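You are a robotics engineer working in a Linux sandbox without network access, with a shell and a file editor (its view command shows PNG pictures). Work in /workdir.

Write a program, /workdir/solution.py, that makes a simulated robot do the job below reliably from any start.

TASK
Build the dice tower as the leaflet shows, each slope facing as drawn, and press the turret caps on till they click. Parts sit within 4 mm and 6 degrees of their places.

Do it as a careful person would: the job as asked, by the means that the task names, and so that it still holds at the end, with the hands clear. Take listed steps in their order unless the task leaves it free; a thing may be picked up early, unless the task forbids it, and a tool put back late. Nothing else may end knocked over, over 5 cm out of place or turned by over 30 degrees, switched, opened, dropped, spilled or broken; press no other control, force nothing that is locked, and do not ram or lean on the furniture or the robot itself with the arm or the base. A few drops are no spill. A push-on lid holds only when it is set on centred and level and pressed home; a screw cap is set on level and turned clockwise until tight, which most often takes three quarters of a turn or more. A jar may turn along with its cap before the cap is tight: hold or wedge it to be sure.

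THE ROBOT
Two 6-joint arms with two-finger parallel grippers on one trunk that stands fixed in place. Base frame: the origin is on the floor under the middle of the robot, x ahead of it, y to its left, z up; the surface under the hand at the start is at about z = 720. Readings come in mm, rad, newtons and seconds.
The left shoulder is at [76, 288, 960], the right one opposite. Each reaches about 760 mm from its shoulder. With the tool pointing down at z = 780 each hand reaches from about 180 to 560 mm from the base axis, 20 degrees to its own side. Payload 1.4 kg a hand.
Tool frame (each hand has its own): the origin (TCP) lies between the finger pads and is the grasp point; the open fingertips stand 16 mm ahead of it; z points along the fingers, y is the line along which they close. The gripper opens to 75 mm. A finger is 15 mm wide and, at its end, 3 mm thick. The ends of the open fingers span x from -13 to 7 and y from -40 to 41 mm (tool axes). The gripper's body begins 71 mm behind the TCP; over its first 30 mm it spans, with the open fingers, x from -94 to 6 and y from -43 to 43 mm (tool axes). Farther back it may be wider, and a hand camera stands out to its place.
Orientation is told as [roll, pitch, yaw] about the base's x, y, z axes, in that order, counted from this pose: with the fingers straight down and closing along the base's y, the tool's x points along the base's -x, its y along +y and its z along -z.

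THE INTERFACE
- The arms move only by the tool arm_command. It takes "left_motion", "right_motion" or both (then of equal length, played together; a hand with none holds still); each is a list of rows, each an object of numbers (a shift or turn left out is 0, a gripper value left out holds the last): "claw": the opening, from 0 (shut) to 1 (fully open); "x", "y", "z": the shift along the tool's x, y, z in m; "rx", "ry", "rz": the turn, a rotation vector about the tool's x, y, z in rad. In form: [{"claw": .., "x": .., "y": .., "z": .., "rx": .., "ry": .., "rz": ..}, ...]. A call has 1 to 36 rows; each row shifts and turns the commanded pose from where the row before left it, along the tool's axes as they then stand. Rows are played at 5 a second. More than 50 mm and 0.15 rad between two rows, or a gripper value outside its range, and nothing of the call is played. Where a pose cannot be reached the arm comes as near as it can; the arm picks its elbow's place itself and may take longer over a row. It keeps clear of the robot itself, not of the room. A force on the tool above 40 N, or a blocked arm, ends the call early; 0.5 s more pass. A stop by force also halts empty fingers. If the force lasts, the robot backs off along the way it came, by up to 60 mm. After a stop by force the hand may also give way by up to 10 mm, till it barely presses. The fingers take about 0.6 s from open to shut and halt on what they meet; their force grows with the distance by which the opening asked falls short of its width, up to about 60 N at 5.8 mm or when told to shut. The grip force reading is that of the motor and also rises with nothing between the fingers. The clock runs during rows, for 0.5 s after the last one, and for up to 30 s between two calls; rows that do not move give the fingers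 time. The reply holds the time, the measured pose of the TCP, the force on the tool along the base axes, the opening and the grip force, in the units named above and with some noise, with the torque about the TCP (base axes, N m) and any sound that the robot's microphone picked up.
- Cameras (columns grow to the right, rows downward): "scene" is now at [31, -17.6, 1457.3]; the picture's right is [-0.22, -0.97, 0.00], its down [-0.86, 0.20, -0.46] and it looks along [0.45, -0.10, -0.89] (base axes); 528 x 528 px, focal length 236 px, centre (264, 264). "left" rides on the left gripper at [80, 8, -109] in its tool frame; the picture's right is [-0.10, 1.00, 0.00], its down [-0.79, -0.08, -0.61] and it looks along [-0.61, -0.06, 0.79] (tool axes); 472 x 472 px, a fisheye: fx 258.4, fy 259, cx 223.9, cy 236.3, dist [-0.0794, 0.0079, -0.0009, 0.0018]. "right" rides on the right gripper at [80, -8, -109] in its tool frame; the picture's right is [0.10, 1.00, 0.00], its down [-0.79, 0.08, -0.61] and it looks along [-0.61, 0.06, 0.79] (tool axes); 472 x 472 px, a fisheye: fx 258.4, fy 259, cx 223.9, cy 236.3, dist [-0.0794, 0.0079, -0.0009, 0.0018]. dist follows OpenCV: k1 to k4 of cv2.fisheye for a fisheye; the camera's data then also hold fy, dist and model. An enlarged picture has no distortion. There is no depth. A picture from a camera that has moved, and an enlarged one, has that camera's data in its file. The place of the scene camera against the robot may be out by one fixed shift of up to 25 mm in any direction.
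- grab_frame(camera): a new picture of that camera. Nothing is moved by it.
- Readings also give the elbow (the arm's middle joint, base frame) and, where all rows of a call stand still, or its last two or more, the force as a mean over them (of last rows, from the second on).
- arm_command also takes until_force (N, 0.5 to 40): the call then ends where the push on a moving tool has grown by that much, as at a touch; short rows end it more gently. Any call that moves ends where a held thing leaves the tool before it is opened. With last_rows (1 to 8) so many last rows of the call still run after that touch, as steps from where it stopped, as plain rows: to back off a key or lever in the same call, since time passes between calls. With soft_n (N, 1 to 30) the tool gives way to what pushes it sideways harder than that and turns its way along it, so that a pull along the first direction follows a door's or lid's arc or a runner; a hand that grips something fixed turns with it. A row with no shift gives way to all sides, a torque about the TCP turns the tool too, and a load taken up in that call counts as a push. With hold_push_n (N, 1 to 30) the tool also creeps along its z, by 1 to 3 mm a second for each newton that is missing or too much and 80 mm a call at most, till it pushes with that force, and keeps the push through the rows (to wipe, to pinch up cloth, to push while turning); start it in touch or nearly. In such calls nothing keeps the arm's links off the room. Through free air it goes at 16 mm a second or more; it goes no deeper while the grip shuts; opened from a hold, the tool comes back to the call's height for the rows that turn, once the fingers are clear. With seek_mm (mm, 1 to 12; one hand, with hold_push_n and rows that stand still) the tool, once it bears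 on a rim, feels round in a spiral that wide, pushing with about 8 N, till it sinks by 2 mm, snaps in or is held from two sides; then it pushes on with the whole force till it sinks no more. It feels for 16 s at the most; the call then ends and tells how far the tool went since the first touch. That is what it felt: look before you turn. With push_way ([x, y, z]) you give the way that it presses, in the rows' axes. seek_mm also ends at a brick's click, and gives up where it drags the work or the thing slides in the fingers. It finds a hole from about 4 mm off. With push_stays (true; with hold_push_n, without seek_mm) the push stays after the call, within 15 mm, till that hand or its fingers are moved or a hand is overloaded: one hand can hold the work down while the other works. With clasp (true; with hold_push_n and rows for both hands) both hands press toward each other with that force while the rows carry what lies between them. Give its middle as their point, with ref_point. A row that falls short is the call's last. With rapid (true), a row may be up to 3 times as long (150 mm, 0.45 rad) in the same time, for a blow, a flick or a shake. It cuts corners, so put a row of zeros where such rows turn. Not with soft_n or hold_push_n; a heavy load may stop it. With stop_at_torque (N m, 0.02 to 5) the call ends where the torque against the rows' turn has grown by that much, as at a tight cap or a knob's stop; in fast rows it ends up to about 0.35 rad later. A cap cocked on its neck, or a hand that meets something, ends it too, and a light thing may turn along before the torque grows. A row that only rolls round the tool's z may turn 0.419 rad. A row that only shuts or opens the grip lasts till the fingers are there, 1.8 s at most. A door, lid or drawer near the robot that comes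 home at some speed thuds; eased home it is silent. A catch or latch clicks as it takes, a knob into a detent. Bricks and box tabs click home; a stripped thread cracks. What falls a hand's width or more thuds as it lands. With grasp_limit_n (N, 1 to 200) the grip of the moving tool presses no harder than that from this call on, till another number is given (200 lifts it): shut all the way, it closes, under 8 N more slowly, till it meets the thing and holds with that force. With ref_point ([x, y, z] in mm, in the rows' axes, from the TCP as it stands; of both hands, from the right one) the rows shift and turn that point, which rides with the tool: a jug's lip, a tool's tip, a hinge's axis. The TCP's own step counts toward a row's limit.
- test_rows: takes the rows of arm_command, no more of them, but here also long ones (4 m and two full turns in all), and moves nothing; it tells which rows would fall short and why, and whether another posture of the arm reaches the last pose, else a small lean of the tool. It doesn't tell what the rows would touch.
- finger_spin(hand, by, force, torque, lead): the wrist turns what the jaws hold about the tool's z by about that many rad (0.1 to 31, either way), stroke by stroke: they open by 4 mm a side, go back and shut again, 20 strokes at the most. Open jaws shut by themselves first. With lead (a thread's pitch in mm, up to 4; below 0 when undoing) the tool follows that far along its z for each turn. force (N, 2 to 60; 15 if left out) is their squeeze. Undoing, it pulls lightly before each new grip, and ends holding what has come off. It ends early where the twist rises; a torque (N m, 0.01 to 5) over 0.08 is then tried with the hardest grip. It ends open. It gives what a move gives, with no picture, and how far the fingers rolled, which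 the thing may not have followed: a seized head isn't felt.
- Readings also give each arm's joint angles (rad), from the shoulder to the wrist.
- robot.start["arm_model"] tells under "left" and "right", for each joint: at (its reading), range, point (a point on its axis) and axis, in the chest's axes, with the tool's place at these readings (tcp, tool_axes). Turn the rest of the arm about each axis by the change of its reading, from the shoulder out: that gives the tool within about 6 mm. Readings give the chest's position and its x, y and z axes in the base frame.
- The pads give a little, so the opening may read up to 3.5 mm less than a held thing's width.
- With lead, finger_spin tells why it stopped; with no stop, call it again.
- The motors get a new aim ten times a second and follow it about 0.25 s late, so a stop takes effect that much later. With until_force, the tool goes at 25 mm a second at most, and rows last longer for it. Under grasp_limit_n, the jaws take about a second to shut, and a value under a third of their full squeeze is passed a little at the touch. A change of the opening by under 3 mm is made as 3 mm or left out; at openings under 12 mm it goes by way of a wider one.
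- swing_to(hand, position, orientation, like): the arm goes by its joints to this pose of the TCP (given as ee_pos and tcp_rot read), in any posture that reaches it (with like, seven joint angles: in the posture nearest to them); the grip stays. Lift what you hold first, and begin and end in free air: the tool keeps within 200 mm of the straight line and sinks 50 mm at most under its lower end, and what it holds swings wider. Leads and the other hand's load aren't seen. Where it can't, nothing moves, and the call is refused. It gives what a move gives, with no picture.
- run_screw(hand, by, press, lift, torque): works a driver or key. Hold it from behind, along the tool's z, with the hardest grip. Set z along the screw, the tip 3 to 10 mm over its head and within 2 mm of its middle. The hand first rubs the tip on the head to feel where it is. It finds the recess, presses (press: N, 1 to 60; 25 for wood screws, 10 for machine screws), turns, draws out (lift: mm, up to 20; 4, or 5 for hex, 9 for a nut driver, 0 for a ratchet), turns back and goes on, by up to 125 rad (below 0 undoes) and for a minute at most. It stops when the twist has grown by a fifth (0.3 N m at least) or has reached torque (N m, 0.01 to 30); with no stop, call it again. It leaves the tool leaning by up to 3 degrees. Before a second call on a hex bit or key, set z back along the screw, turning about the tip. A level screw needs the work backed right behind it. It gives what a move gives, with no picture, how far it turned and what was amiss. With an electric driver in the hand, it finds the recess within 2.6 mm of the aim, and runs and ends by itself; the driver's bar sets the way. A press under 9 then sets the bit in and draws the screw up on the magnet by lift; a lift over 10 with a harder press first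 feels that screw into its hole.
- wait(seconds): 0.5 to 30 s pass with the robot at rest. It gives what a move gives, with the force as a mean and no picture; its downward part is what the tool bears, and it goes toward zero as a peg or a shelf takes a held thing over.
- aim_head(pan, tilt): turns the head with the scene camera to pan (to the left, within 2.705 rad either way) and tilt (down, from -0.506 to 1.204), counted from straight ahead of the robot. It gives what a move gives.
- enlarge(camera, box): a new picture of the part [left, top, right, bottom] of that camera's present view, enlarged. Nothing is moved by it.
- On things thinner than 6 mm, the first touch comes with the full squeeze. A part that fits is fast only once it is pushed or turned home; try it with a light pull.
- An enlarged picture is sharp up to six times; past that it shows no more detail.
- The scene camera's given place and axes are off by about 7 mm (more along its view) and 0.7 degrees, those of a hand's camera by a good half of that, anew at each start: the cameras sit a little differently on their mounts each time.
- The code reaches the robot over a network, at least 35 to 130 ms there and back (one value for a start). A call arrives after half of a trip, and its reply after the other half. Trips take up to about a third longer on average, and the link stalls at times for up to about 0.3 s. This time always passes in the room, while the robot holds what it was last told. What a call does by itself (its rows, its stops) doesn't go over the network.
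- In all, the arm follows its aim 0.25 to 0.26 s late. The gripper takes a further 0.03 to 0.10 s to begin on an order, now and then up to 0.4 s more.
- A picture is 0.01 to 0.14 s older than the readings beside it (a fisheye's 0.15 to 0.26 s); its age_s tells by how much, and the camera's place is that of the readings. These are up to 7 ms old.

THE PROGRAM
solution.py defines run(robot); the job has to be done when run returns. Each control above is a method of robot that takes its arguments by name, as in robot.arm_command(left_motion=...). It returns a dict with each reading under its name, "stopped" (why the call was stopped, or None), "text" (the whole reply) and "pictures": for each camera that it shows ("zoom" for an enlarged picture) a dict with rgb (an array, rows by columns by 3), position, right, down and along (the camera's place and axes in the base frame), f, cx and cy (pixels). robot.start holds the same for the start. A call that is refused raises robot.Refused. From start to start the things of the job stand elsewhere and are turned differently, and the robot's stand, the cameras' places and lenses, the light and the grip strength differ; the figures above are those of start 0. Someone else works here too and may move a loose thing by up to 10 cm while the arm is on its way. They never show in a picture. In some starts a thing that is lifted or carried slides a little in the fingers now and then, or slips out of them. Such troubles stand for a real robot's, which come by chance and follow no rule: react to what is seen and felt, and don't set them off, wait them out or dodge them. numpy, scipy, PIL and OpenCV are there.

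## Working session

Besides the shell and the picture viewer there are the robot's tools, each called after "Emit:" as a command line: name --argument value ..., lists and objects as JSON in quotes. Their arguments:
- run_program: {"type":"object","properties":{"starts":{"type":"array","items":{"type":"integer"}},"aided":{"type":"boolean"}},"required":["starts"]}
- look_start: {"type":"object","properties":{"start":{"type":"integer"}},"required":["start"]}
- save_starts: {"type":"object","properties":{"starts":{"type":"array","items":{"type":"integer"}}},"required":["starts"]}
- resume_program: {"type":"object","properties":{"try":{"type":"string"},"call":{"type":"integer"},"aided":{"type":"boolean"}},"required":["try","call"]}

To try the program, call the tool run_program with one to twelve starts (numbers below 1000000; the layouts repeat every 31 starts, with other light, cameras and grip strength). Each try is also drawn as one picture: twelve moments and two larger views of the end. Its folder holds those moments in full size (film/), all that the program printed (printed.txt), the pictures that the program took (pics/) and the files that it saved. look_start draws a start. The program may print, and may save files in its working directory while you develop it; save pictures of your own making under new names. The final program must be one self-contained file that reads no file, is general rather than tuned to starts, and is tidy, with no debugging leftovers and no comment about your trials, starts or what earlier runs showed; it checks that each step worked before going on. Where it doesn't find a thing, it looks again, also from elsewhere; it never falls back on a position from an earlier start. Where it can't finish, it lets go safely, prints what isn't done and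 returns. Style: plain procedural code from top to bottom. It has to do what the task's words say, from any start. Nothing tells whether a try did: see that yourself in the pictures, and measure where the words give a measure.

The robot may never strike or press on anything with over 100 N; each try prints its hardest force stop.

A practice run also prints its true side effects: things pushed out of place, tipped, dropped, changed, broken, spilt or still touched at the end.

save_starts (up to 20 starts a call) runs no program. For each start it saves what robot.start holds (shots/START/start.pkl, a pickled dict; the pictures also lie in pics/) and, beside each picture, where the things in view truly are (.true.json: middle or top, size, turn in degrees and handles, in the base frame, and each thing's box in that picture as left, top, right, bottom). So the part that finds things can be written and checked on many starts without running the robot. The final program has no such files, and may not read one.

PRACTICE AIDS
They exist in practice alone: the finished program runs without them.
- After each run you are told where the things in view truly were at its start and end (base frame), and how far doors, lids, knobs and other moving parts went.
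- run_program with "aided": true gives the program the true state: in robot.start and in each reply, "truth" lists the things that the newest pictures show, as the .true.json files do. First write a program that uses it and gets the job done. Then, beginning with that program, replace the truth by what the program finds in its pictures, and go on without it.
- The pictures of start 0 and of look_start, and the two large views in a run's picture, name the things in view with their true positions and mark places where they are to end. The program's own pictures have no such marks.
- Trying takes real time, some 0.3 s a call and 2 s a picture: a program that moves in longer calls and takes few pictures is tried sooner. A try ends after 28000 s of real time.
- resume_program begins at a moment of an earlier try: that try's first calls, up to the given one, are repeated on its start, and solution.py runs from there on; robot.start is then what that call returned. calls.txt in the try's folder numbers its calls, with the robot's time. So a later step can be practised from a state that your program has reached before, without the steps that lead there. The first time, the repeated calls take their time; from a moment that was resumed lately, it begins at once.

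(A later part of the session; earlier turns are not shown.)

```bash
cd /workdir; n=$(grep -m1 "do_step  12" runs/017_start16/trace.txt | awk '{print $1}'); tools/show 017_start16 $n 2000 175 | grep -v -E "set_fingers|post_watch|search_table" | sed -E 's/([0-9]+\/[0-9]+ )+([0-9]+\/[0-9]+ d)/\2/' | head -150
```

```text
 452 876.2 = look_at_work 86/2075 d [0.6 0.4 0.5][-0.1 0.3 0.0] in base [0.9 0.9 158.0 0.1 0.2 -0.0] vs truth [15.8 3.1 1.0]
 452 876.2 = note_if_seated True 87/2075
 452 876.2 do_step 12
 452 876.2 = plan_hop left grasp[-2 0 8 22] T[413 104 750 0] place[425 431 731 108] T[423 439 742 0] q[-0.45 0.90 1.48 0.77 0.00 -0.59][0.48 0.77 1.76 0.61 -0.00 -1.40]
 453 885.8 take left cap@[404 102 739 8 90] grasp[-2 0 8 22] T[413 104 750 0] 
 456 892.9 = look_at_part True q 0.68 [-5.1 -4.2 0.3][-0.1 0.4 -0.5] tilt 90.4 vs truth [14.2 -113.7 0.2]
 457 894.7 = line_up 2.37 in 1
 459 896.9 = look_at_part True q 0.64 [1.2 -0.0 -1.0][0.0 -0.3 0.1] tilt 90.1 vs truth [15.4 -113.7 -0.6]
 460 898.8 = line_up 0.79 in 1
 462 900.6 = look_at_part True q 0.62 [0.1 -0.6 -0.5][-0.0 0.1 -0.1] tilt 90.1 vs truth [15.5 -114.3 -1.2]
 464 904.1 = line_up 1.12 in 2
 467 908.3 = find_in_fingers True q 0.72 grip [9.9 -0.5 11.0 126.9 0.6 -127.1] vs truth [15.0 -115.1 54.5]
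 467 908.3 set_down left place[425 431 731 108] T[423 439 742 0] 
 469 914.3 = find_in_fingers True q 0.33 grip [10.0 -0.4 10.7 127.0 0.5 -127.1] vs truth [-63.4 208.4 45.9]
 470 917.2 = line_up 1.12 in 0
 471 919.4 let_go left 55 
 475 924.9 = look_at_part True q 0.71 [-0.3 -0.3 -0.0][0.7 0.2 -0.2] tilt 89.6 vs truth [-63.4 207.0 -10.8]
 475 924.9 do_step 12
 475 924.9 = plan_hop left grasp[-2 0 8 22] T[295 118 750 0] place[341 111 739 -150] T[334 107 750 0] q[-0.72 0.60 2.05 0.49 -0.00 0.39][-0.50 0.65 1.96 0.53 0.00 -1.02]
 475 924.9 take left cap@[299 110 739 -64 90] grasp[-2 0 8 22] T[295 118 750 0] 
 479 937.8 = look_at_part True q 0.70 [-1.7 -0.5 1.4][-0.2 -0.1 -0.9] tilt 90.2 vs truth [-109.3 -90.7 1.4]
 480 939.6 = line_up 0.46 in 1
 482 942.3 = look_at_part True q 0.68 [0.1 -1.0 -1.7][-1.3 -0.6 -0.6] tilt 91.7 vs truth [-109.0 -91.6 -0.7]
 484 945.8 = line_up 1.02 in 2
 487 949.9 = find_in_fingers True q 0.70 grip [-8.3 -0.4 9.4 0.5 87.1 -0.5] vs truth [-107.9 -92.8 56.4]
 487 949.9 set_down left place[341 111 739 -150] T[334 107 750 0] 
 489 955.6 = find_in_fingers True q 0.57 grip [-8.3 -0.6 9.9 -0.3 89.1 0.3] vs truth [-71.9 -110.7 55.3]
 490 958.4 = line_up 0.78 in 0
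 491 960.6 let_go left 55 
 495 965.9 = look_at_part True q 0.69 [-0.3 -0.4 1.8][-0.1 0.2 -1.5] tilt 89.8 vs truth [-73.5 -110.8 0.3]
 495 965.9 do_step 12
 495 965.9 = plan_hop right grasp[-2 0 10 22] T[325 103 746 50] place[357 104 728 -143] T[351 106 745 40] q[1.11 0.78 2.01 -0.42 0.46 0.43][1.23 1.27 1.05 0.88 0.70 -1.49]
 496 974.0 take right cap@[340 110 739 28 90] grasp[-2 0 10 22] T[325 103 746 50] 
 500 987.1 = look_at_part True q 0.76 [3.5 8.6 3.7][0.5 -0.9 0.7] tilt 91.1 vs truth [-69.9 -102.4 3.4]
 501 988.9 = line_up 2.68 in 1
 503 991.3 = look_at_part False q 0.53 [0.0 0.0 0.0][0.0 0.0 0.0] tilt 91.1 vs truth [-69.9 -102.4 3.4]
 503 991.3 RAISE take Trouble('the cap is not where it was') 
 503 991.3 back_off left 
 504 993.0 back_off right 
 507 998.0 survey 
 515 1008.8 do_step 12
 515 1008.8 look_closely cap@[343 119 743 -151 91] 
 517 1019.8 RAISE do_step Replan() 
 517 1019.8 do_step 12
 517 1019.8 = plan_hop left grasp[-2 0 10 22] T[327 109 746 45] place[339 96 728 82] T[340 103 744 45] q[-1.09 0.80 2.23 0.13 -0.79 1.54][-0.36 0.58 2.26 0.08 0.76 1.25]
 517 1019.8 take left cap@[341 117 739 29 90] grasp[-2 0 10 22] T[327 109 746 45] 
 521 1033.2 = look_at_part True q 0.75 [-0.3 -6.0 1.4][-0.7 1.3 -0.0] tilt 88.6 vs truth [-73.1 -110.5 1.8]
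 522 1035.0 = line_up 1.88 in 1
 523 1036.4 !! {9: "left hand out of reach, approached as far as the arm can: row 4 (row 4: the arm would meet the robot's body; short by 8.0 mm and 0.0 rad)"}
 524 1037.2 RAISE take Trouble('the left arm did not get there (out of reach)') 
 524 1037.2 back_off left 
 526 1040.6 back_off right 
 527 1042.2 survey 
 535 1053.2 do_step 12
 535 1053.2 = plan_hop left grasp[-2 0 10 22] T[413 216 746 50] place[399 130 728 6] T[398 137 745 40] q[-0.47 0.58 2.39 -0.37 -0.73 -0.84][-0.07 0.79 2.16 0.04 0.68 -1.80]
 535 1053.2 take left cap@[427 225 739 -147 90] grasp[-2 0 10 22] T[413 216 746 50] 
 538 1066.1 = look_at_part True q 0.80 [-1.7 -2.6 -3.9][0.4 -0.7 0.1] tilt 90.8 vs truth [12.5 -0.3 -4.1]
 539 1067.8 = line_up 1.53 in 1
 541 1070.5 = look_at_part True q 0.57 [-0.4 -2.0 -1.0][-0.9 1.4 0.3] tilt 89.2 vs truth [12.1 -2.4 -4.6]
 542 1072.4 = line_up 1.04 in 1
 545 1076.6 = find_in_fingers True q 0.42 grip [-5.9 -0.4 17.2 0.3 139.2 -0.7] vs truth [13.4 -1.6 -3.5]
 545 1076.6 set_down left place[399 130 728 6] T[398 137 745 40] 
 547 1084.0 = find_in_fingers True q 0.52 grip [-5.6 -0.6 16.9 -0.3 139.7 0.9] vs truth [14.4 0.8 -2.7]
 550 1090.0 = line_up 0.38 in 2
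 551 1092.2 let_go left 55 
 555 1097.6 = look_at_part True q 0.75 [-1.3 1.8 -0.9][0.2 -0.2 0.0] tilt 0.4 vs truth [14.8 1.1 -2.1]
 555 1097.6 do_step 12
 555 1097.6 = plan_hop right grasp[-1 0 13 22] T[398 129 748 20] place[476 -96 888 -13] T[473 -97 909 20] q[0.90 1.18 0.93 0.69 -0.01 -0.01][0.46 0.60 1.32 0.87 0.06 0.15]
 556 1105.5 take right cap@[400 132 728 23 0] grasp[-1 0 13 22] T[398 129 748 20] 
 560 1117.6 = look_at_part True q 0.74 [1.4 3.5 5.1][-0.5 0.7 0.0] tilt 0.9 vs truth [16.4 4.7 5.3]
 560 1117.6 = line_up 2.25 in 0
 562 1119.8 = look_at_part True q 0.80 [0.1 -0.1 0.5][-0.2 0.3 0.0] tilt 1.3 vs truth [16.5 4.7 5.8]
 562 1119.8 = line_up 0.91 in 0
 564 1122.4 = look_at_part True q 0.60 [0.2 0.0 -0.5][0.2 0.7 -0.0] tilt 1.8 vs truth [16.9 4.6 5.3]
 566 1125.9 = line_up 0.74 in 2
 569 1130.1 = find_in_fingers True q 0.71 grip [3.2 0.3 20.3 42.1 -155.7 -5.2] vs truth [15.8 1.7 6.8]
 569 1130.1 build_in right place[476 -96 888 -13] T[473 -97 909 20] 
 571 1134.4 = find_in_fingers True q 0.73 grip [3.5 0.1 20.1 41.7 -155.2 -6.6] vs truth [13.9 -1.1 1.2]
 573 1144.9 hover_at right step12 11 0.55 
 576 1144.9 = look_at_work 94/159 d [1.0 0.5 -0.8][0.2 -0.1 -0.0] in base [46.3 46.4 219.7 -0.0 0.2 -0.1] vs truth [14.9 -0.6
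 577 1148.9 = line_up 0.78 in 0
 580 1148.9 = look_at_work 92/156 d [0.6 0.1 -0.1][-0.0 -0.6 -0.0] in base [45.6 45.5 184.1 0.3 -0.8 -0.0] vs truth [15.1 -0.4 
 581 1152.1 = line_up 0.28 in 1
 582 1154.1 lower_to right step12 4 
 582 1154.1 = lower_to True h 4.2
 583 1155.8 = push_on [0.0 0.0 -6.0] z 910.6 F[0.0 0.1 2.5] h 1.1
 584 1157.4 = push_on [0.0 0.0 -11.0] z 909.8 F[0.1 -0.4 7.6] h 0.3
 585 1159.0 = push_on [0.0 0.0 -16.0] z 908.7 F[-0.1 0.5 13.1] h -0.8
 586 1160.6 !! {'heard': 'snap', 23: 'heard: snap'}
 586 1160.6 = push_on [0.0 0.0 -21.0] z 907.3 F[-0.8 -0.5 18.6] h -2.2
 587 1162.2 = push_on [0.0 0.0 -26.0] z 904.9 F[-0.1 -0.4 23.5] h -4.7
 588 1163.8 = push_on [0.0 0.0 -31.0] z 899.4 F[0.0 -0.6 27.1] h -10.2
 588 1163.8 let_go right 65 
 591 1169.7 check_seat right cap@[472 -98 878 -15 3] step12 
 594 1169.7 = look_at_work 81/270 d [5.6 1.1 10.5][2.2 -2.4 -0.1] in base [45.8 45.6 168.2 0.8 0.4 -2.6] vs truth [14.5 -1.1 
 594 1169.7 = note_if_seated True 83/298
 594 1169.7 do_step 13
 594 1169.7 = plan_hop left grasp[-2 0 10 22] T[497 237 746 50] place[296 209 728 129] T[299 216 745 40] q[-0.35 0.76 1.95 -0.03 -0.77 -0.96][0.16 0.82 2.11 0.61 0.59 -0.92]
 595 1179.1 take left cap@[509 249 739 -134 90] grasp[-2 0 10 22] T[497 237 746 50] 
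 599 1190.4 = look_at_part True q 0.81 [-2.0 -1.8 -4.2][0.6 -0.6 -0.2] tilt 90.9 vs truth [12.8 0.6 -4.4]
 599 1190.4 = line_up 2.12 in 0
 601 1193.2 = look_at_part True q 0.62 [0.2 -0.8 -0.7][-0.3 0.3 -0.4] tilt 90.5 vs truth [12.9 -0.2 -5.0]
 603 1196.7 = line_up 0.70 in 2
 606 1200.9 = find_in_fingers True q 0.53 grip [-5.8 -0.6 16.7 -0.3 140.2 0.9] vs truth [13.7 -0.6 -3.2]
 606 1200.9 set_down left place[296 209 728 129] T[299 216 745 40] 
 608 1207.7 = find_in_fingers True q 0.32 grip [-5.8 -0.9 16.6 -1.2 140.2 2.4] vs truth [12.4 1.5 -0.9]
 610 1212.0 = line_up 0.28 in 1
 611 1214.0 let_go left 55 
 615 1219.2 = look_at_part True q 0.76 [-0.2 0.7 -0.5][0.6 -0.2 -0.0] tilt 0.2 vs truth [11.0 0.7 0.0]
 615 1219.2 do_step 13
 615 1219.2 = plan_hop right grasp[-1 0 13 22] T[295 206 748 20] place[389 -77 888 -13] T[386 -80 909 20] q[1.13 1.25 0.77 0.77 -0.04 -0.10][0.58 0.34 1.71 0.75 -0.09 -0.23]
 616 1226.2 take right cap@[296 210 728 -169 0] grasp[-1 0 13 22] T[295 206 748 20] 
 620 1240.0 = look_at_part True q 0.76 [4.1 5.6 8.3][-0.5 0.7 0.0] tilt 0.9 vs truth [15.3 6.4 8.5]
 621 1241.9 = line_up 2.20 in 1
 623 1244.6 RAISE take Trouble('something holds the right arm back') 
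 623 1244.6 back_off left 
 624 1246.1 back_off right 
 625 1247.8 survey 
 633 1259.0 do_step 13
 633 1259.0 look_closely cap@[300 215 736 -169 1] 
 635 1269.3 RAISE do_step Replan() 
 635 1269.3 do_step 13
 635 1269.3 = plan_hop left grasp[-1 0 13 22] T[296 215 748 20] place[389 -76 888 -13] T[386 -74 908 20] q[-0.29 0.38 2.42 0.38 0.35 1.70][-0.86 0.77 1.04 0.98 -0.04 -0.10]
 635 1269.3 take left cap@[295 211 728 97 0] grasp[-1 0 13 22] T[296 215 748 20] 
 638 1277.3 = look_at_part True q 0.85 [2.4 -1.4 -1.4][1.2 -0.0 0.0] tilt 1.2 vs truth [12.1 0.6 -1.2]
 639 1279.2 = line_up 1.53 in 1
 641 1281.0 = look_at_part True q 0.82 [0.3 0.3 -0.4][-0.2 0.0 0.0] tilt 1.0 vs truth [12.4 1.0 -1.6]
 642 1282.8 = line_up 0.54 in 1
 644 1285.2 = look_at_part True q 0.68 [0.1 0.2 -0.8][2.1 -0.9 -0.0] tilt 3.2 vs truth [12.2 0.7 -2.4]
 645 1287.1 = line_up 0.97 in 1
 648 1291.4 = find_in_fingers True q 0.47 grip [3.9 -0.6 19.1 167.7 -45.0 -26.7] vs truth [13.4 1.0 -1.8]
 648 1291.4 build_in left place[389 -76 888 -13] T[386 -74 908 20] 
 650 1297.0 = find_in_fingers True q 0.73 grip [3.7 -0.5 19.1 168.0 -45.0 -24.5] vs truth [14.4 2.8 2.0]
 651 1303.8 hover_at left step13 11 0.55 
 654 1303.8 = look_at_work 88/159 d [0.7 -0.9 -1.1][0.5 1.3 -0.0] in base [-45.3 44.3 225.7 2.9 -1.6 -180.0] vs truth
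 659 1314.6 = line_up 1.00 in 4
 662 1314.6 = look_at_work 91/162 d [0.1 -0.1 0.1][-0.8 -0.7 0.0] in base [-43.6 45.2 182.5 1.7 -2.2 -179.9] vs truth
 668 1326.4 = line_up 0.79 in 6
 669 1328.4 lower_to left step13 4 
 669 1328.4 = lower_to True h 6.4
 670 1330.0 = push_on [0.0 0.0 -6.0] z 910.3 F[0.1 -0.6 5.5] h 0.7
 671 1331.6 = push_on [0.0 0.0 -11.0] z 909.2 F[1.0 0.0 10.2] h -0.4
 672 1333.2 !! {'heard': 'snap'}
 672 1333.2 = push_on [0.0 0.0 -16.0] z 907.4 F[1.2 -0.9 17.3] h -2.2
 673 1334.8 = push_on [0.0 0.0 -21.0] z 906.7 F[0.0 0.8 19.0] h -2.9
 674 1336.4 = push_on [0.0 0.0 -26.0] z 904.0 F[-1.1 1.7 24.0] h -5.6
 675 1338.0 = push_on [0.0 0.0 -31.0] z 898.3 F[0.0 0.4 28.0] h -11.3
 675 1338.0 let_go left 65 
 677 1341.4 RAISE let_go Trouble('the left arm cannot reach so far') 
 677 1341.4 back_off left 
```

```bash
cd /workdir && wc -l src/*.py && ls runs 2>/dev/null | tail -5; ls
```

```text
   100 src/0_head.py
   213 src/1_parts.py
   211 src/2_vision.py
   280 src/3_find.py
   217 src/4_arm.py
   139 src/5_room.py
   122 src/6_look.py
   167 src/7_plan.py
   200 src/8_track.py
   472 src/9_job.py
  2121 total
017_start15
017_start16
017_start17
017_start18
017_start19
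dev
pics
runs
shots
solution.py
src
start0
tools
v
```

```bash
cd /workdir && cat src/0_head.py src/1_parts.py src/4_arm.py
```

```text
"""Builds the dice tower of the leaflet.

Every part is found by fitting its edge model to the pictures. The base is set down where both
arms reach it well. Each part is then taken, lined up over its place under the eyes of both hand
cameras, lowered and checked. Lengths are in mm, angles in rad, and poses are 4 x 4 matrices.
"""
from itertools import product

import cv2
import numpy as np
from scipy.optimize import least_squares
from scipy.spatial import ConvexHull
from scipy.spatial.transform import Rotation

TABLE = 720.0
BOARD = 8.0
X, Y, Z = 0, 1, 2
UP = np.array([0.0, 0.0, 1.0])
SIGNS = (-1, 1)


class Record:
    """A plain set of named values."""

    def __init__(self, **values):
        self.__dict__.update(values)


class Trouble(Exception):
    """A step did not work as it should."""


class Replan(Exception):
    """A part lies otherwise than the plan assumed."""


world = Record()


# ---------------------------------------------------------------- poses

def shift(x=0.0, y=0.0, z=0.0):
    T = np.eye(4)
    T[:3, 3] = x, y, z
    return T


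def turn(axis, angle):
    """A turn about one axis; an array of angles gives an array of poses."""
    T = np.tile(np.eye(4), np.shape(angle) + (1, 1))
    i, j = (axis + 1) % 3, (axis + 2) % 3
    T[..., i, i] = T[..., j, j] = np.cos(angle)
    T[..., j, i] = np.sin(angle)
    T[..., i, j] = -np.sin(angle)
    return T


def inverse(T):
    out = T.copy()
    out[..., :3, :3] = np.swapaxes(T[..., :3, :3], -1, -2)
    out[..., :3, 3] = -np.einsum("...ij,...j->...i", out[..., :3, :3], T[..., :3, 3])
    return out


def moved(T, points):
    points = np.asarray(points, float)
    if points.ndim == 1:
        return T[..., :3, :3] @ points + T[..., :3, 3]
    return points @ np.swapaxes(T[..., :3, :3], -1, -2) + T[..., None, :3, 3]


def lifted(pose, height):
    return shift(0, 0, height) @ pose


def from_step(step):
    """The pose of six numbers: a shift and a rotation vector."""
    T = shift(*step[:3])
    T[:3, :3] = Rotation.from_rotvec(step[3:]).as_matrix()
    return T


def to_step(T):
    return np.r_[T[:3, 3], Rotation.from_matrix(T[:3, :3]).as_rotvec()]


def length(v):
    return np.linalg.norm(v, axis=-1)


def unit(v):
    return v / (length(v)[..., None] + 1e-12)


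def heading(T):
    return np.arctan2(T[1, 0], T[0, 0])


def spins(count, axis=Z):
    return turn(axis, np.arange(count) * 2 * np.pi / count)


# ---------------------------------------------------------------- models of the parts

def solid(points, paint=None):
    """A convex piece: its planes, its edges with the normals on both sides, and spots on its faces."""
    points = np.array(points, float)
    hull = ConvexHull(points)
    normals = hull.equations[:, :3]
    lines = [(points[corners[k - 1]], points[corners[k - 2]], normals[i], normals[j])
             for i, (corners, beside) in enumerate(zip(hull.simplices, hull.neighbors))
             for k, j in enumerate(beside) if j > i and normals[i] @ normals[j] < 0.9999]
    planes = hull.equations[np.unique(hull.equations.round(4) + 0.0, axis=0, return_index=True)[1]]
    corners = points[hull.simplices]
    areas = length(np.cross(corners[:, 1] - corners[:, 0], corners[:, 2] - corners[:, 0]))
    dice = np.random.default_rng(0)
    faces = dice.choice(len(areas), min(int(hull.area / 16) + 1, 12000), p=areas / areas.sum())
    spots = np.einsum("ni,nij->nj", dice.dirichlet((1, 1, 1), len(faces)), corners[faces])
    return Record(planes=planes, points=points, lines=lines, spots=spots, normals=normals[faces], paint=paint,
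                  volume=hull.volume)


def block(xs, ys, zs, paint=None):
    return solid(list(product(xs, ys, zs)), paint)


def prism(profile, ys, paint):
    return solid([(x, y, z) for x, z in profile for y in ys], paint)


def rod(x, y, profile, paint=None):
    return solid([(x + r * np.cos(a), y + r * np.sin(a), z)
                  for r, z in profile for a in np.arange(24) * np.pi / 12], paint)


def outline(points, side=1):
    """The rim of a hole or patch in a level face that looks up (side 1) or down (-1)."""
    points = np.array(points, float)
    return Record(planes=None, lines=[(a, b, side * UP, side * UP) for a, b in zip(points, np.roll(points, -1, 0))])


def square(x, y, z, half, side=1):
    return outline([(x + a * half, y + b * half, z) for a, b in ((-1, -1), (1, -1), (1, 1), (-1, 1))], side)


def circle(x, y, z, radius, side=1):
    return outline([(x + radius * np.cos(a), y + radius * np.sin(a), z) for a in np.arange(16) * np.pi / 8], side)


def inside(solids, points):
    hit = np.zeros(len(points), bool)
    for piece in solids:
        hit |= (points @ piece.planes[:, :3].T + piece.planes[:, 3]).max(1) < 0
    return hit


def model(pieces, spacing=2.0):
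    """Joins pieces: points along the edges that show, spots on the outer faces, and boxes to keep clear of."""
    solids = [piece for piece in pieces if piece.planes is not None]
    rows = []
    for piece in pieces:
        for a, b, left, right in piece.lines:
            count = max(1, round(length(b - a) / spacing))
            rows += [np.r_[a + (b - a) * (k + 0.5) / count, unit(b - a), left, right] for k in range(count)]
    edges, along, left, right = np.split(np.array(rows), 4, axis=1)
    bend = (left * right).sum(1)
    filled = sum(inside(solids, edges + 0.1 * (i * left + j * right)) for i, j in ((1, 1), (1, -1), (-1, 1)))
    keep = (bend > 0.9999) | (filled % 2 == 0) | (bend > 0.3) & ~inside(solids, edges + 0.1 * (left + right))
    spots = np.vstack([piece.spots for piece in solids])
    normals = np.vstack([piece.normals for piece in solids])
    paints = np.concatenate([[piece.paint] * len(piece.spots) for piece in solids])
    outer = np.random.default_rng(0).permutation(np.flatnonzero(~inside(solids, spots + 0.1 * normals)))
    corners, volumes = np.vstack([piece.points for piece in solids]), [piece.volume for piece in solids]
    return Record(solids=solids, edges=edges[keep], along=along[keep], left=left[keep], right=right[keep],
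                  smooth=((bend > 0.8) & (bend < 0.9999))[keep],
                  spots=spots[outer], normals=normals[outer], paints=paints[outer],
                  corners=corners, middle=(corners.min(0) + corners.max(0)) / 2,
                  radius=length(np.ptp(corners, axis=0)) / 2, volume=sum(volumes),
                  balance=np.average([piece.points.mean(0) for piece in solids], 0, volumes),
                  boxes=np.array([(piece.points.min(0), piece.points.max(0)) for piece in solids]))


def base_pieces():
    pieces = [block((-62, 62), (-62, 62), (3, 23), "brown"), block((62, 170), (-52, 52), (3, 9.4), "felt"),
              block((170, 186), (-52, 52), (3, 9), "brown"), block((-50, 174), (-50, 50), (0, 3), "brown")]
    pieces[-1].lines = []
    for s in SIGNS:
        pieces += [block((62, 170.7), (s * 52, s * 62), (3, 29.8), "brown"),
                   block((170.7, 178), (s * 57.5, s * 62), (3, 29.8), "brown"),
                   block((178, 186), (s * 52, s * 62), (3, 29.8), "brown"),
                   rod(0, s * 23.5, [(3, 23), (3, 143), (1.5, 145)], "dowel"),
                   square(45, s * 45, 23, 9.3), square(-45, s * 45, 23, 9.3)]
    return pieces


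def slope_model(paint, profile):
    pieces = [prism(profile, (-18, 18), "pale")]
    for s in SIGNS:
        pieces += [block((-33, 33), (s * 18, s * 29), (0, 44), paint),
                   circle(0, s * 23.5, 44, 3.65), circle(0, s * 23.5, 0, 3.65, -1)]
    return model(pieces)


def post_model():
    pieces = [block((-9, 9), (-9, 9), (0, 14), "wood"), block((-4.5, 4.5), (-4.5, 4.5), (14, 150), "wood"),
              rod(0, 0, [(4, 150), (4, 168.5), (2.3, 171)], "wood")]
    for a, b in product(SIGNS, SIGNS):
        pieces.append(solid([(a * x, b * y, z) for z, *sides in ((14, 2.55, 9), (147, 2.55, 9), (150, 3.55, 8.3))
                             for x in sides for y in sides], "wood"))
    return model(pieces)


def plate_model(paint, half, thick, height, foot=(3, 6), head=(3, 6), notch=(0, 0)):
    """An upright plate with cut corners and perhaps a notch in its lower edge."""
    side = [(half - foot[0], 0), (half, foot[1]), (half, height - head[1]), (half - head[0], height)]
    ys = (-thick / 2, thick / 2)
    if not notch[0]:
        return model([prism([(s * x, z) for s in SIGNS for x, z in side], ys, paint)])
    legs = [prism([(s * x, z) for x, z in side + [(notch[0], height), (notch[0], 0)]], ys, paint) for s in SIGNS]
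    return model(legs + [block((-notch[0], notch[0]), ys, (notch[1], height), paint)])


def crown_model():
    pieces = [square(a * 45, b * 45, z, 4.8, side) for a, b in product(SIGNS, SIGNS) for z, side in ((10, 1), (0, -1))]
    for s in SIGNS:
        pieces += [block((-58, 58), (s * 30, s * 58), (0, 10), "grey"), block((s * 30, s * 58), (-30, 30), (0, 10), "grey"),
                   block((-16, 16), (s * 46, s * 58), (10, 26), "grey"), block((s * 46, s * 58), (-16, 16), (10, 26), "grey")]
    return model(pieces)


def cap_model():
    return model([rod(0, 0, [(11, 0), (11, 13), (1.3, 30.5)], "blue"), circle(0, 0, 0, 4.1, -1)], 1.5)


def rack_model(stock):
    pieces = [block((-40, 240), (-120, 120), (0, BOARD), "board"), block((-20, 20), (-102.5, 102.5), (BOARD, 22), "board")]
    return model(pieces + [solid(moved(pose, piece.points), piece.paint)
                           for kind, pose in stock for piece in KINDS[kind].model.solids], 5.0)


def finger_model(side):
    """In the tool's frame, with the fingers shut. Only the edges of its tapered end are looked for."""
    sections = [(16, -5.3, 0, 2.8), (4, -16.6, 0, 5), (-8, -27.4, 0.7, 7), (-22, -39.8, 1.5, 12.1),
                (-38, -55.3, 2.7, 19.4), (-52, -72, 3.5, 26), (-71, -94, 3.5, 24)]
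    rings = [[(x, side * y, z) for x in (back, 5.6) for y in (inner, outer)] for z, back, inner, outer in sections]
    pieces = [solid(a + b) for a, b in zip(rings, rings[1:])]
    for piece in pieces[4:]:
        piece.lines = []
    return model(pieces)


def hand_model():
    return model([block((-94, 6), (-45, 45), (-101, -71)), block((-78, -10), (-34, 34), (-200, -101)),
                  block((-10, 82), (-16, 16), (-150, -125)), block((82, 108), (-24, 24), (-142, -111))], 50)


def kind_of(shape, paint=None, folds=1, rests=(), lookalikes=(), rise=55, berth=0):
    """folds: how many turns about its z look the same; rests: how it may lie other than upright; lookalikes: turns
    about its middle that leave its outline much the same; rise: how far the hand has to go up to be clear of it;
    berth: the further room that an arm has to leave around it."""
    about = shift(*shape.middle)
    return Record(model=shape, paint=paint, folds=folds, rests=[np.eye(4), *rests], rise=rise, berth=berth,
                  lookalikes=[about @ flip @ inverse(about) for flip in lookalikes])


UPRIGHT, OVER, BACKWARD, FLAT, PRONE = np.eye(4), turn(X, np.pi), turn(Z, np.pi), turn(X, np.pi / 2), turn(Y, np.pi / 2)
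SIDEWAYS = [FLAT, inverse(FLAT), PRONE, inverse(PRONE)]
TUMBLED, FLIPS = [OVER, *SIDEWAYS], [BACKWARD, OVER, BACKWARD @ OVER]
KINDS = dict(
    base=kind_of(model(base_pieces(), 3.0), "brown"),
    ramp=kind_of(slope_model("green", [(-33, 0), (-33, 36), (33, 1), (33, 0)]), "green", 1, TUMBLED, FLIPS),
    chute=kind_of(slope_model("orange", [(-33, 43.5), (8, 20), (5.5, 15.7), (-33, 37.8)]), "orange", 1, TUMBLED, FLIPS),
    post=kind_of(post_model(), "wood", 4, [PRONE], [OVER], 85),
    wall=kind_of(plate_model("brick", 40, 4, 133), "brick", 2, [FLAT]),
    window=kind_of(plate_model("glass", 40, 4, 133), "glass", 2, [FLAT]),
    gate=kind_of(plate_model("red", 40, 4, 133, notch=(24, 36)), "red", 2, [FLAT], [OVER]),
    crown=kind_of(crown_model(), "grey", 4, [OVER]),
    cap=kind_of(cap_model(), "blue", 12, [PRONE, turn(Y, 2.08)]),
    fence=kind_of(plate_model("yellow", 56.5, 6, 34, (3, 4), (3, 4)), "yellow", 2, [FLAT]))

PANELS = ("wall", "window", "gate")
STOCK = ([("post", shift(0, y, BOARD)) for y in (82.5, 27.5, -27.5, -82.5)]
         + [("wall", shift(180, y, BOARD)) for y in (82.5, 27.5, -27.5, -82.5)]
         + [("fence", shift(65, 42.5, BOARD) @ turn(Z, np.pi / 2))])
KINDS.update(rack=kind_of(rack_model([]), "board"), full_rack=kind_of(rack_model(STOCK), "board"),
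             leaflet=kind_of(model([block((0, 160), (-200, 200), (0, 250))], 50)),
             mast=kind_of(model([block((-60, 70), (-50, 50), (0, 800))], 50), berth=25),
             clutter=kind_of(model([block((180, 900), (-700, 700), (0, 160))], 200)),
             hand=kind_of(hand_model(), berth=25),
             finger_a=kind_of(finger_model(-1), berth=25), finger_b=kind_of(finger_model(1), berth=25),
             limb=kind_of(model([block((-45, 45), (-45, 45), (-30, 280))], 50), berth=25))


def step_of(kind, seat, entries, span, within, guides=(), aside=(0, 0), lean=1.0):
    """seat: the part's pose on the base; entries: the heights over it at which it meets what guides it; span: half
    the width of that fit; within: how exactly it has to meet; guides: the corners whose posts it fits on or between."""
    return Record(kind=kind, seat=seat, entries=entries, span=span, within=within, guides=guides, aside=aside, lean=lean)


# The leaflet's steps. The base's x runs from the tower to the tray, and an unturned slope falls along it.
CORNERS = ((45, 45), (-45, 45), (45, -45), (-45, -45))
CROSSWISE = turn(Z, np.pi / 2)
STEPS = [step_of("ramp", shift(0, 0, 23), [122], 24, 0.7),
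         step_of("chute", shift(0, 0, 67) @ BACKWARD, [78], 24, 0.7),
         step_of("chute", shift(0, 0, 111), [34], 24, 0.7),
         *[step_of("post", shift(x, y, 8), [15], 12, 0.35, aside=(x / 2, y / 2)) for x, y in CORNERS],
         step_of("wall", shift(0, 45, 23), [156, 135], 40, 0.6, CORNERS[:2]),
         step_of("wall", shift(-45, 0, 23) @ CROSSWISE, [156, 135], 40, 0.6, CORNERS[1::2]),
         step_of("window", shift(0, -45, 23), [156, 135], 40, 0.6, CORNERS[2:]),
         step_of("gate", shift(45, 0, 23) @ CROSSWISE, [156, 135], 40, 0.6, CORNERS[::2]),
         step_of("crown", shift(0, 0, 158), [21], 55, 0.75, CORNERS),
         *[step_of("cap", shift(x, y, 168), [11], 0, 0.55, [(x, y)], lean=0.42) for x, y in CORNERS],
         step_of("fence", shift(174.3, 0, 9) @ CROSSWISE, [21], 55, 0.5)]


# ---------------------------------------------------------------- the arms

AXES = (Z, Y, Y, Y, X, Z)
LINKS = (shift(20), shift(0, 0, 264), shift(-60, 0, 245), shift(0, 0, 74), shift(), shift(44, 0, 166.3))
LOWEST = np.array([-1.7, -0.9, 0.42, -1.5, -1.5, -2.02])
HIGHEST = np.array([1.7, 2.0, 2.7, 1.5, 1.5, 2.02])
STIFFNESS = np.array([80e3, 80e3, 80e3, 11e3, 11e3, 11e3])
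# How far a joint trails its aim when it turns back and when it turns on, and how widely it lands.
TRAIL = np.array([(-5.5, -22, -21, -16, -13, -10), (5.5, 21, 15, 13.5, 13, 10)]) / 1000
SCATTER = np.array([1.7, 3.3, 4.5, 3.7, 2.0, 2.3]) / 1000
# By what share of a row the joints of the wrist lag behind the others.
LAG = np.array([0, 0, 0, 0.6, 0.65, 0.65])
DOWN = np.diag([-1.0, 1.0, -1.0, 1.0])
OPEN, EMPTY = 75.0, 0.4
NEWTONS_PER_MM3 = 1.1e-5


def new_arm(name, side):
    """offsets: true joint angles less those read; mount: the camera in the tool's frame; grip: the held part in it."""
    return Record(name=name, side=side, root=shift(60, 300 * side, 960), offsets=np.zeros(6), trail=TRAIL.copy(),
                  mount=None, reading=None, aim=None, gap=OPEN, held=None, grip=None)


def other(arm):
    return next(item for item in world.arms if item is not arm)


def arm_frames(arm, joints):
    """The frame at each joint and, last, that of the tool."""
    frames = [np.broadcast_to(arm.root, joints.shape[:-1] + (4, 4))]
    for k, (axis, onward) in enumerate(zip(AXES, LINKS)):
        frames.append(frames[-1] @ turn(axis, joints[..., k]) @ onward)
    return frames


def tool_pose(arm, joints):
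    return arm_frames(arm, joints)[-1]


def joints_now(arm):
    return arm.reading + arm.offsets


def hand_pose(arm):
    return tool_pose(arm, joints_now(arm))


def joints_for(arm, pose):
    """The joint angles for poses of the tool; nan where a pose is too far away."""
    wrist = moved(pose, -LINKS[5][:3, 3]) - arm.root[:3, 3]
    bearing = np.arctan2(wrist[..., 1], wrist[..., 0])
    local = turn(Z, -bearing) @ pose
    lean, pitch = -np.arcsin(local[..., 1, 2].clip(-1, 1)), np.arctan2(local[..., 0, 2], local[..., 2, 2]) % (2 * np.pi)
    rest = turn(X, -lean) @ turn(Y, -pitch) @ local
    x = np.hypot(wrist[..., 0], wrist[..., 1]) - LINKS[0][0, 3] - LINKS[3][2, 3] * np.sin(pitch)
    z = wrist[..., 2] - LINKS[3][2, 3] * np.cos(pitch)
    upper, fore = LINKS[1][2, 3], length(LINKS[2][:3, 3])
    cosine = (x ** 2 + z ** 2 - upper ** 2 - fore ** 2) / (2 * upper * fore)
    bend = np.arccos(np.where(np.abs(cosine) <= 1, cosine, np.nan))
    shoulder = np.arctan2(x, z) - np.arctan2(fore * np.sin(bend), upper + fore * np.cos(bend))
    elbow = bend - np.arctan2(LINKS[2][0, 3], LINKS[2][2, 3])
    return np.stack([bearing, shoulder, elbow, pitch - shoulder - elbow, lean, np.arctan2(rest[..., 1, 0], rest[..., 0, 0])], -1)


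def leeway(arm, joints):
    """How far the joints are from the nearest end of their ranges; below zero where they are out of range."""
    reading = joints - arm.offsets
    return np.nan_to_num(np.minimum(reading - LOWEST, HIGHEST - reading).min(-1), nan=-1.0)


def jacobian(arm, joints, point):
    """How a point that rides with the tool, given in the tool's frame, shifts and turns with each joint."""
    *frames, tool = arm_frames(arm, joints)
    axes = np.stack([frame[..., :3, axis] for frame, axis in zip(frames, AXES)], -2)
    levers = moved(tool, point)[..., None, :] - np.stack([frame[..., :3, 3] for frame in frames], -2)
    return np.swapaxes(np.concatenate([np.cross(axes, levers), axes], -1), -1, -2)


def strain(arm, joints, force, point):
    """How far the joints have to be aimed beyond where they are, to push with a force at a point of the tool."""
    return force @ jacobian(arm, joints, point)[..., :3, :] / STIFFNESS


def load_strain(arm, joints):
    if arm.held is None:
        return np.zeros_like(joints)
    shape = KINDS[arm.held.kind].model
    return strain(arm, joints, NEWTONS_PER_MM3 * shape.volume * UP, moved(arm.grip, shape.balance))


def read_pose(reply, arm):
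    roll, pitch, yaw = reply[arm.name + "_tcp_rot"]
    return shift(*reply[arm.name + "_ee_pos"]) @ turn(Z, yaw) @ turn(Y, pitch) @ turn(X, roll) @ DOWN


def note(reply):
    """Takes over the readings of a reply."""
    world.clicks += "click" in reply["text"]
    for arm in world.arms:
        arm.reading, arm.gap = joints_for(arm, read_pose(reply, arm)), reply[arm.name + "_finger_gap"]
        if arm.held is not None:
            arm.held.pose = hand_pose(arm) @ arm.grip
    return reply


def aim_afresh(arm):
    """Aims the arm at where it is, so that its aim is known."""
    aim = arm.reading + arm.trail.mean(0) + load_strain(arm, joints_now(arm))
    pose = tool_pose(arm, aim)
    angles = Rotation.from_matrix((pose @ DOWN)[:3, :3]).as_euler("xyz")
    try:
        note(world.robot.swing_to(hand=arm.name, position=pose[:3, 3].tolist(), orientation=angles.tolist()))
        arm.aim = aim
    except world.robot.Refused:
        arm.aim = arm.reading


def send(arm, aims, gap=None):
    """Plays joint aims as rows. Raises Trouble if the robot stops or falls short on the way."""
    rows, pose = [], tool_pose(arm, arm.aim)
    for aim in aims:
        step = to_step(inverse(pose) @ tool_pose(arm, aim))
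        count = int(max(length(step[:3]) / 45, length(step[3:]) / 0.135)) + 1
        for after in tool_pose(arm, np.linspace(arm.aim, aim, count + 1)[1:]):
            step = to_step(inverse(pose) @ after) / (1000, 1000, 1000, 1, 1, 1)
            rows.append(dict(zip(("x", "y", "z", "rx", "ry", "rz"), step.tolist())))
            pose = after
        arm.aim = aim
    if gap is not None:
        rows[0]["claw"] = float(np.clip(gap / OPEN, 0, 1))
    for first in range(0, len(rows), 36):
        try:
            reply = note(world.robot.arm_command(**{arm.name + "_motion": rows[first:first + 36]}))
            stopped = reply["stopped"] or "out of reach" * ("out of reach" in reply["text"])
        except world.robot.Refused as refusal:
            stopped = f"refused: {refusal}"
        if stopped:
            aim_afresh(arm)
            raise Trouble(f"the {arm.name} arm did not get there ({stopped})")


def follow(arm, path, beyond=0.0, free=True):
    """Goes through joint angles, one a row. Each joint is aimed ahead by what it trails, and slackened at the end.

    beyond is a further strain, for pushing. A move through free air also teaches how far the joints trail.
    """
    points = np.vstack([joints_now(arm), path])
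    if leeway(arm, points[1:]).min() < min(leeway(arm, points[0]), 0) - 0.015:
        raise Trouble(f"the {arm.name} arm cannot reach so far")
    ways = np.sign(np.diff(points, axis=0)) * (np.ptp(points, axis=0) > 0.001)
    aims = points[1:] - arm.offsets + load_strain(arm, points[1:]) + arm.trail.mean(0) + beyond
    ahead = aims + ways * (arm.trail[1] - arm.trail[0]) / 2
    ahead[:-1] += LAG * np.diff(ahead, axis=0)
    send(arm, np.clip([*ahead, *[ahead[-1]] * 3, aims[-1]], LOWEST - 0.025, HIGHEST + 0.025))
    if free:
        miss = points[-1] - joints_now(arm)
        if np.abs(miss).max() > 0.12:
            aim_afresh(arm)
            raise Trouble(f"something holds the {arm.name} arm back")
        arm.trail += 0.35 * np.clip(miss, -0.012, 0.012) * (ways[-1] == np.array([[-1], [1]]))


def eased(count):
    """Shares of a way, in so many rows, that start and end slowly."""
    return (1 - np.cos(np.pi * np.arange(1, count + 1) / count)) / 2


def swing(arm, start, goal):
    """The rows of a straight way in the joints."""
    poses = tool_pose(arm, np.linspace(start, goal, 9))
    steps = np.array([to_step(step) for step in inverse(poses[:-1]) @ poses[1:]])
    count = int(max(length(steps[:, :3]).sum() / 28, length(steps[:, 3:]).sum() / 0.09)) + 2
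    return start + eased(count)[:, None] * (goal - start)


def line(arm, goal, pace):
    """The rows of a straight way of the tool to a pose, with about so many mm in each."""
    start = hand_pose(arm)
    step = to_step(inverse(start) @ goal)
    count = int(max(length(step[:3]) / pace, length(step[3:]) / 0.08)) + 1
    return joints_for(arm, np.array([start @ from_step(step * share) for share in eased(count)]))


def glide(arm, goal, pace=14.0, **options):
    follow(arm, line(arm, goal, pace), **options)


def set_fingers(arm, gap):
    send(arm, [arm.aim] * 4, gap)


JOINT_SETS = [np.flatnonzero(used) for used in product((0, 1), repeat=6)][1:]


def line_up(arm, goal, point, weights, within):
    """Nudges the tool to a pose till the weighted error of a point of it is within bounds; tells that error.

    A joint that is moved lands a little off and the others stay put, so each nudge moves as few as will do.
    """
    for attempt in range(12):
        pose, joints = hand_pose(arm), joints_now(arm)
        error = weights @ np.r_[moved(goal, point) - moved(pose, point), to_step(goal @ inverse(pose))[3:]]
        if length(error) < within * (1 + attempt / 12):
            break
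        effect, options = weights @ jacobian(arm, joints, point), []
        for used in JOINT_SETS:
            change = np.zeros(6)
            change[used] = np.linalg.lstsq(effect[:, used], error, rcond=None)[0]
            left, spread = length(error - effect @ change), effect[:, used] * (SCATTER[used] + 0.03 * np.abs(change[used]))
            if left < 0.75 * length(error) and leeway(arm, joints + change) > min(leeway(arm, joints), 0) - 0.01:
                options.append((left ** 2 + 0.6 * (spread ** 2).sum(), joints + change))
        if not options:
            break
        follow(arm, [min(options, key=lambda item: item[0])[1]])
    return length(error)
```

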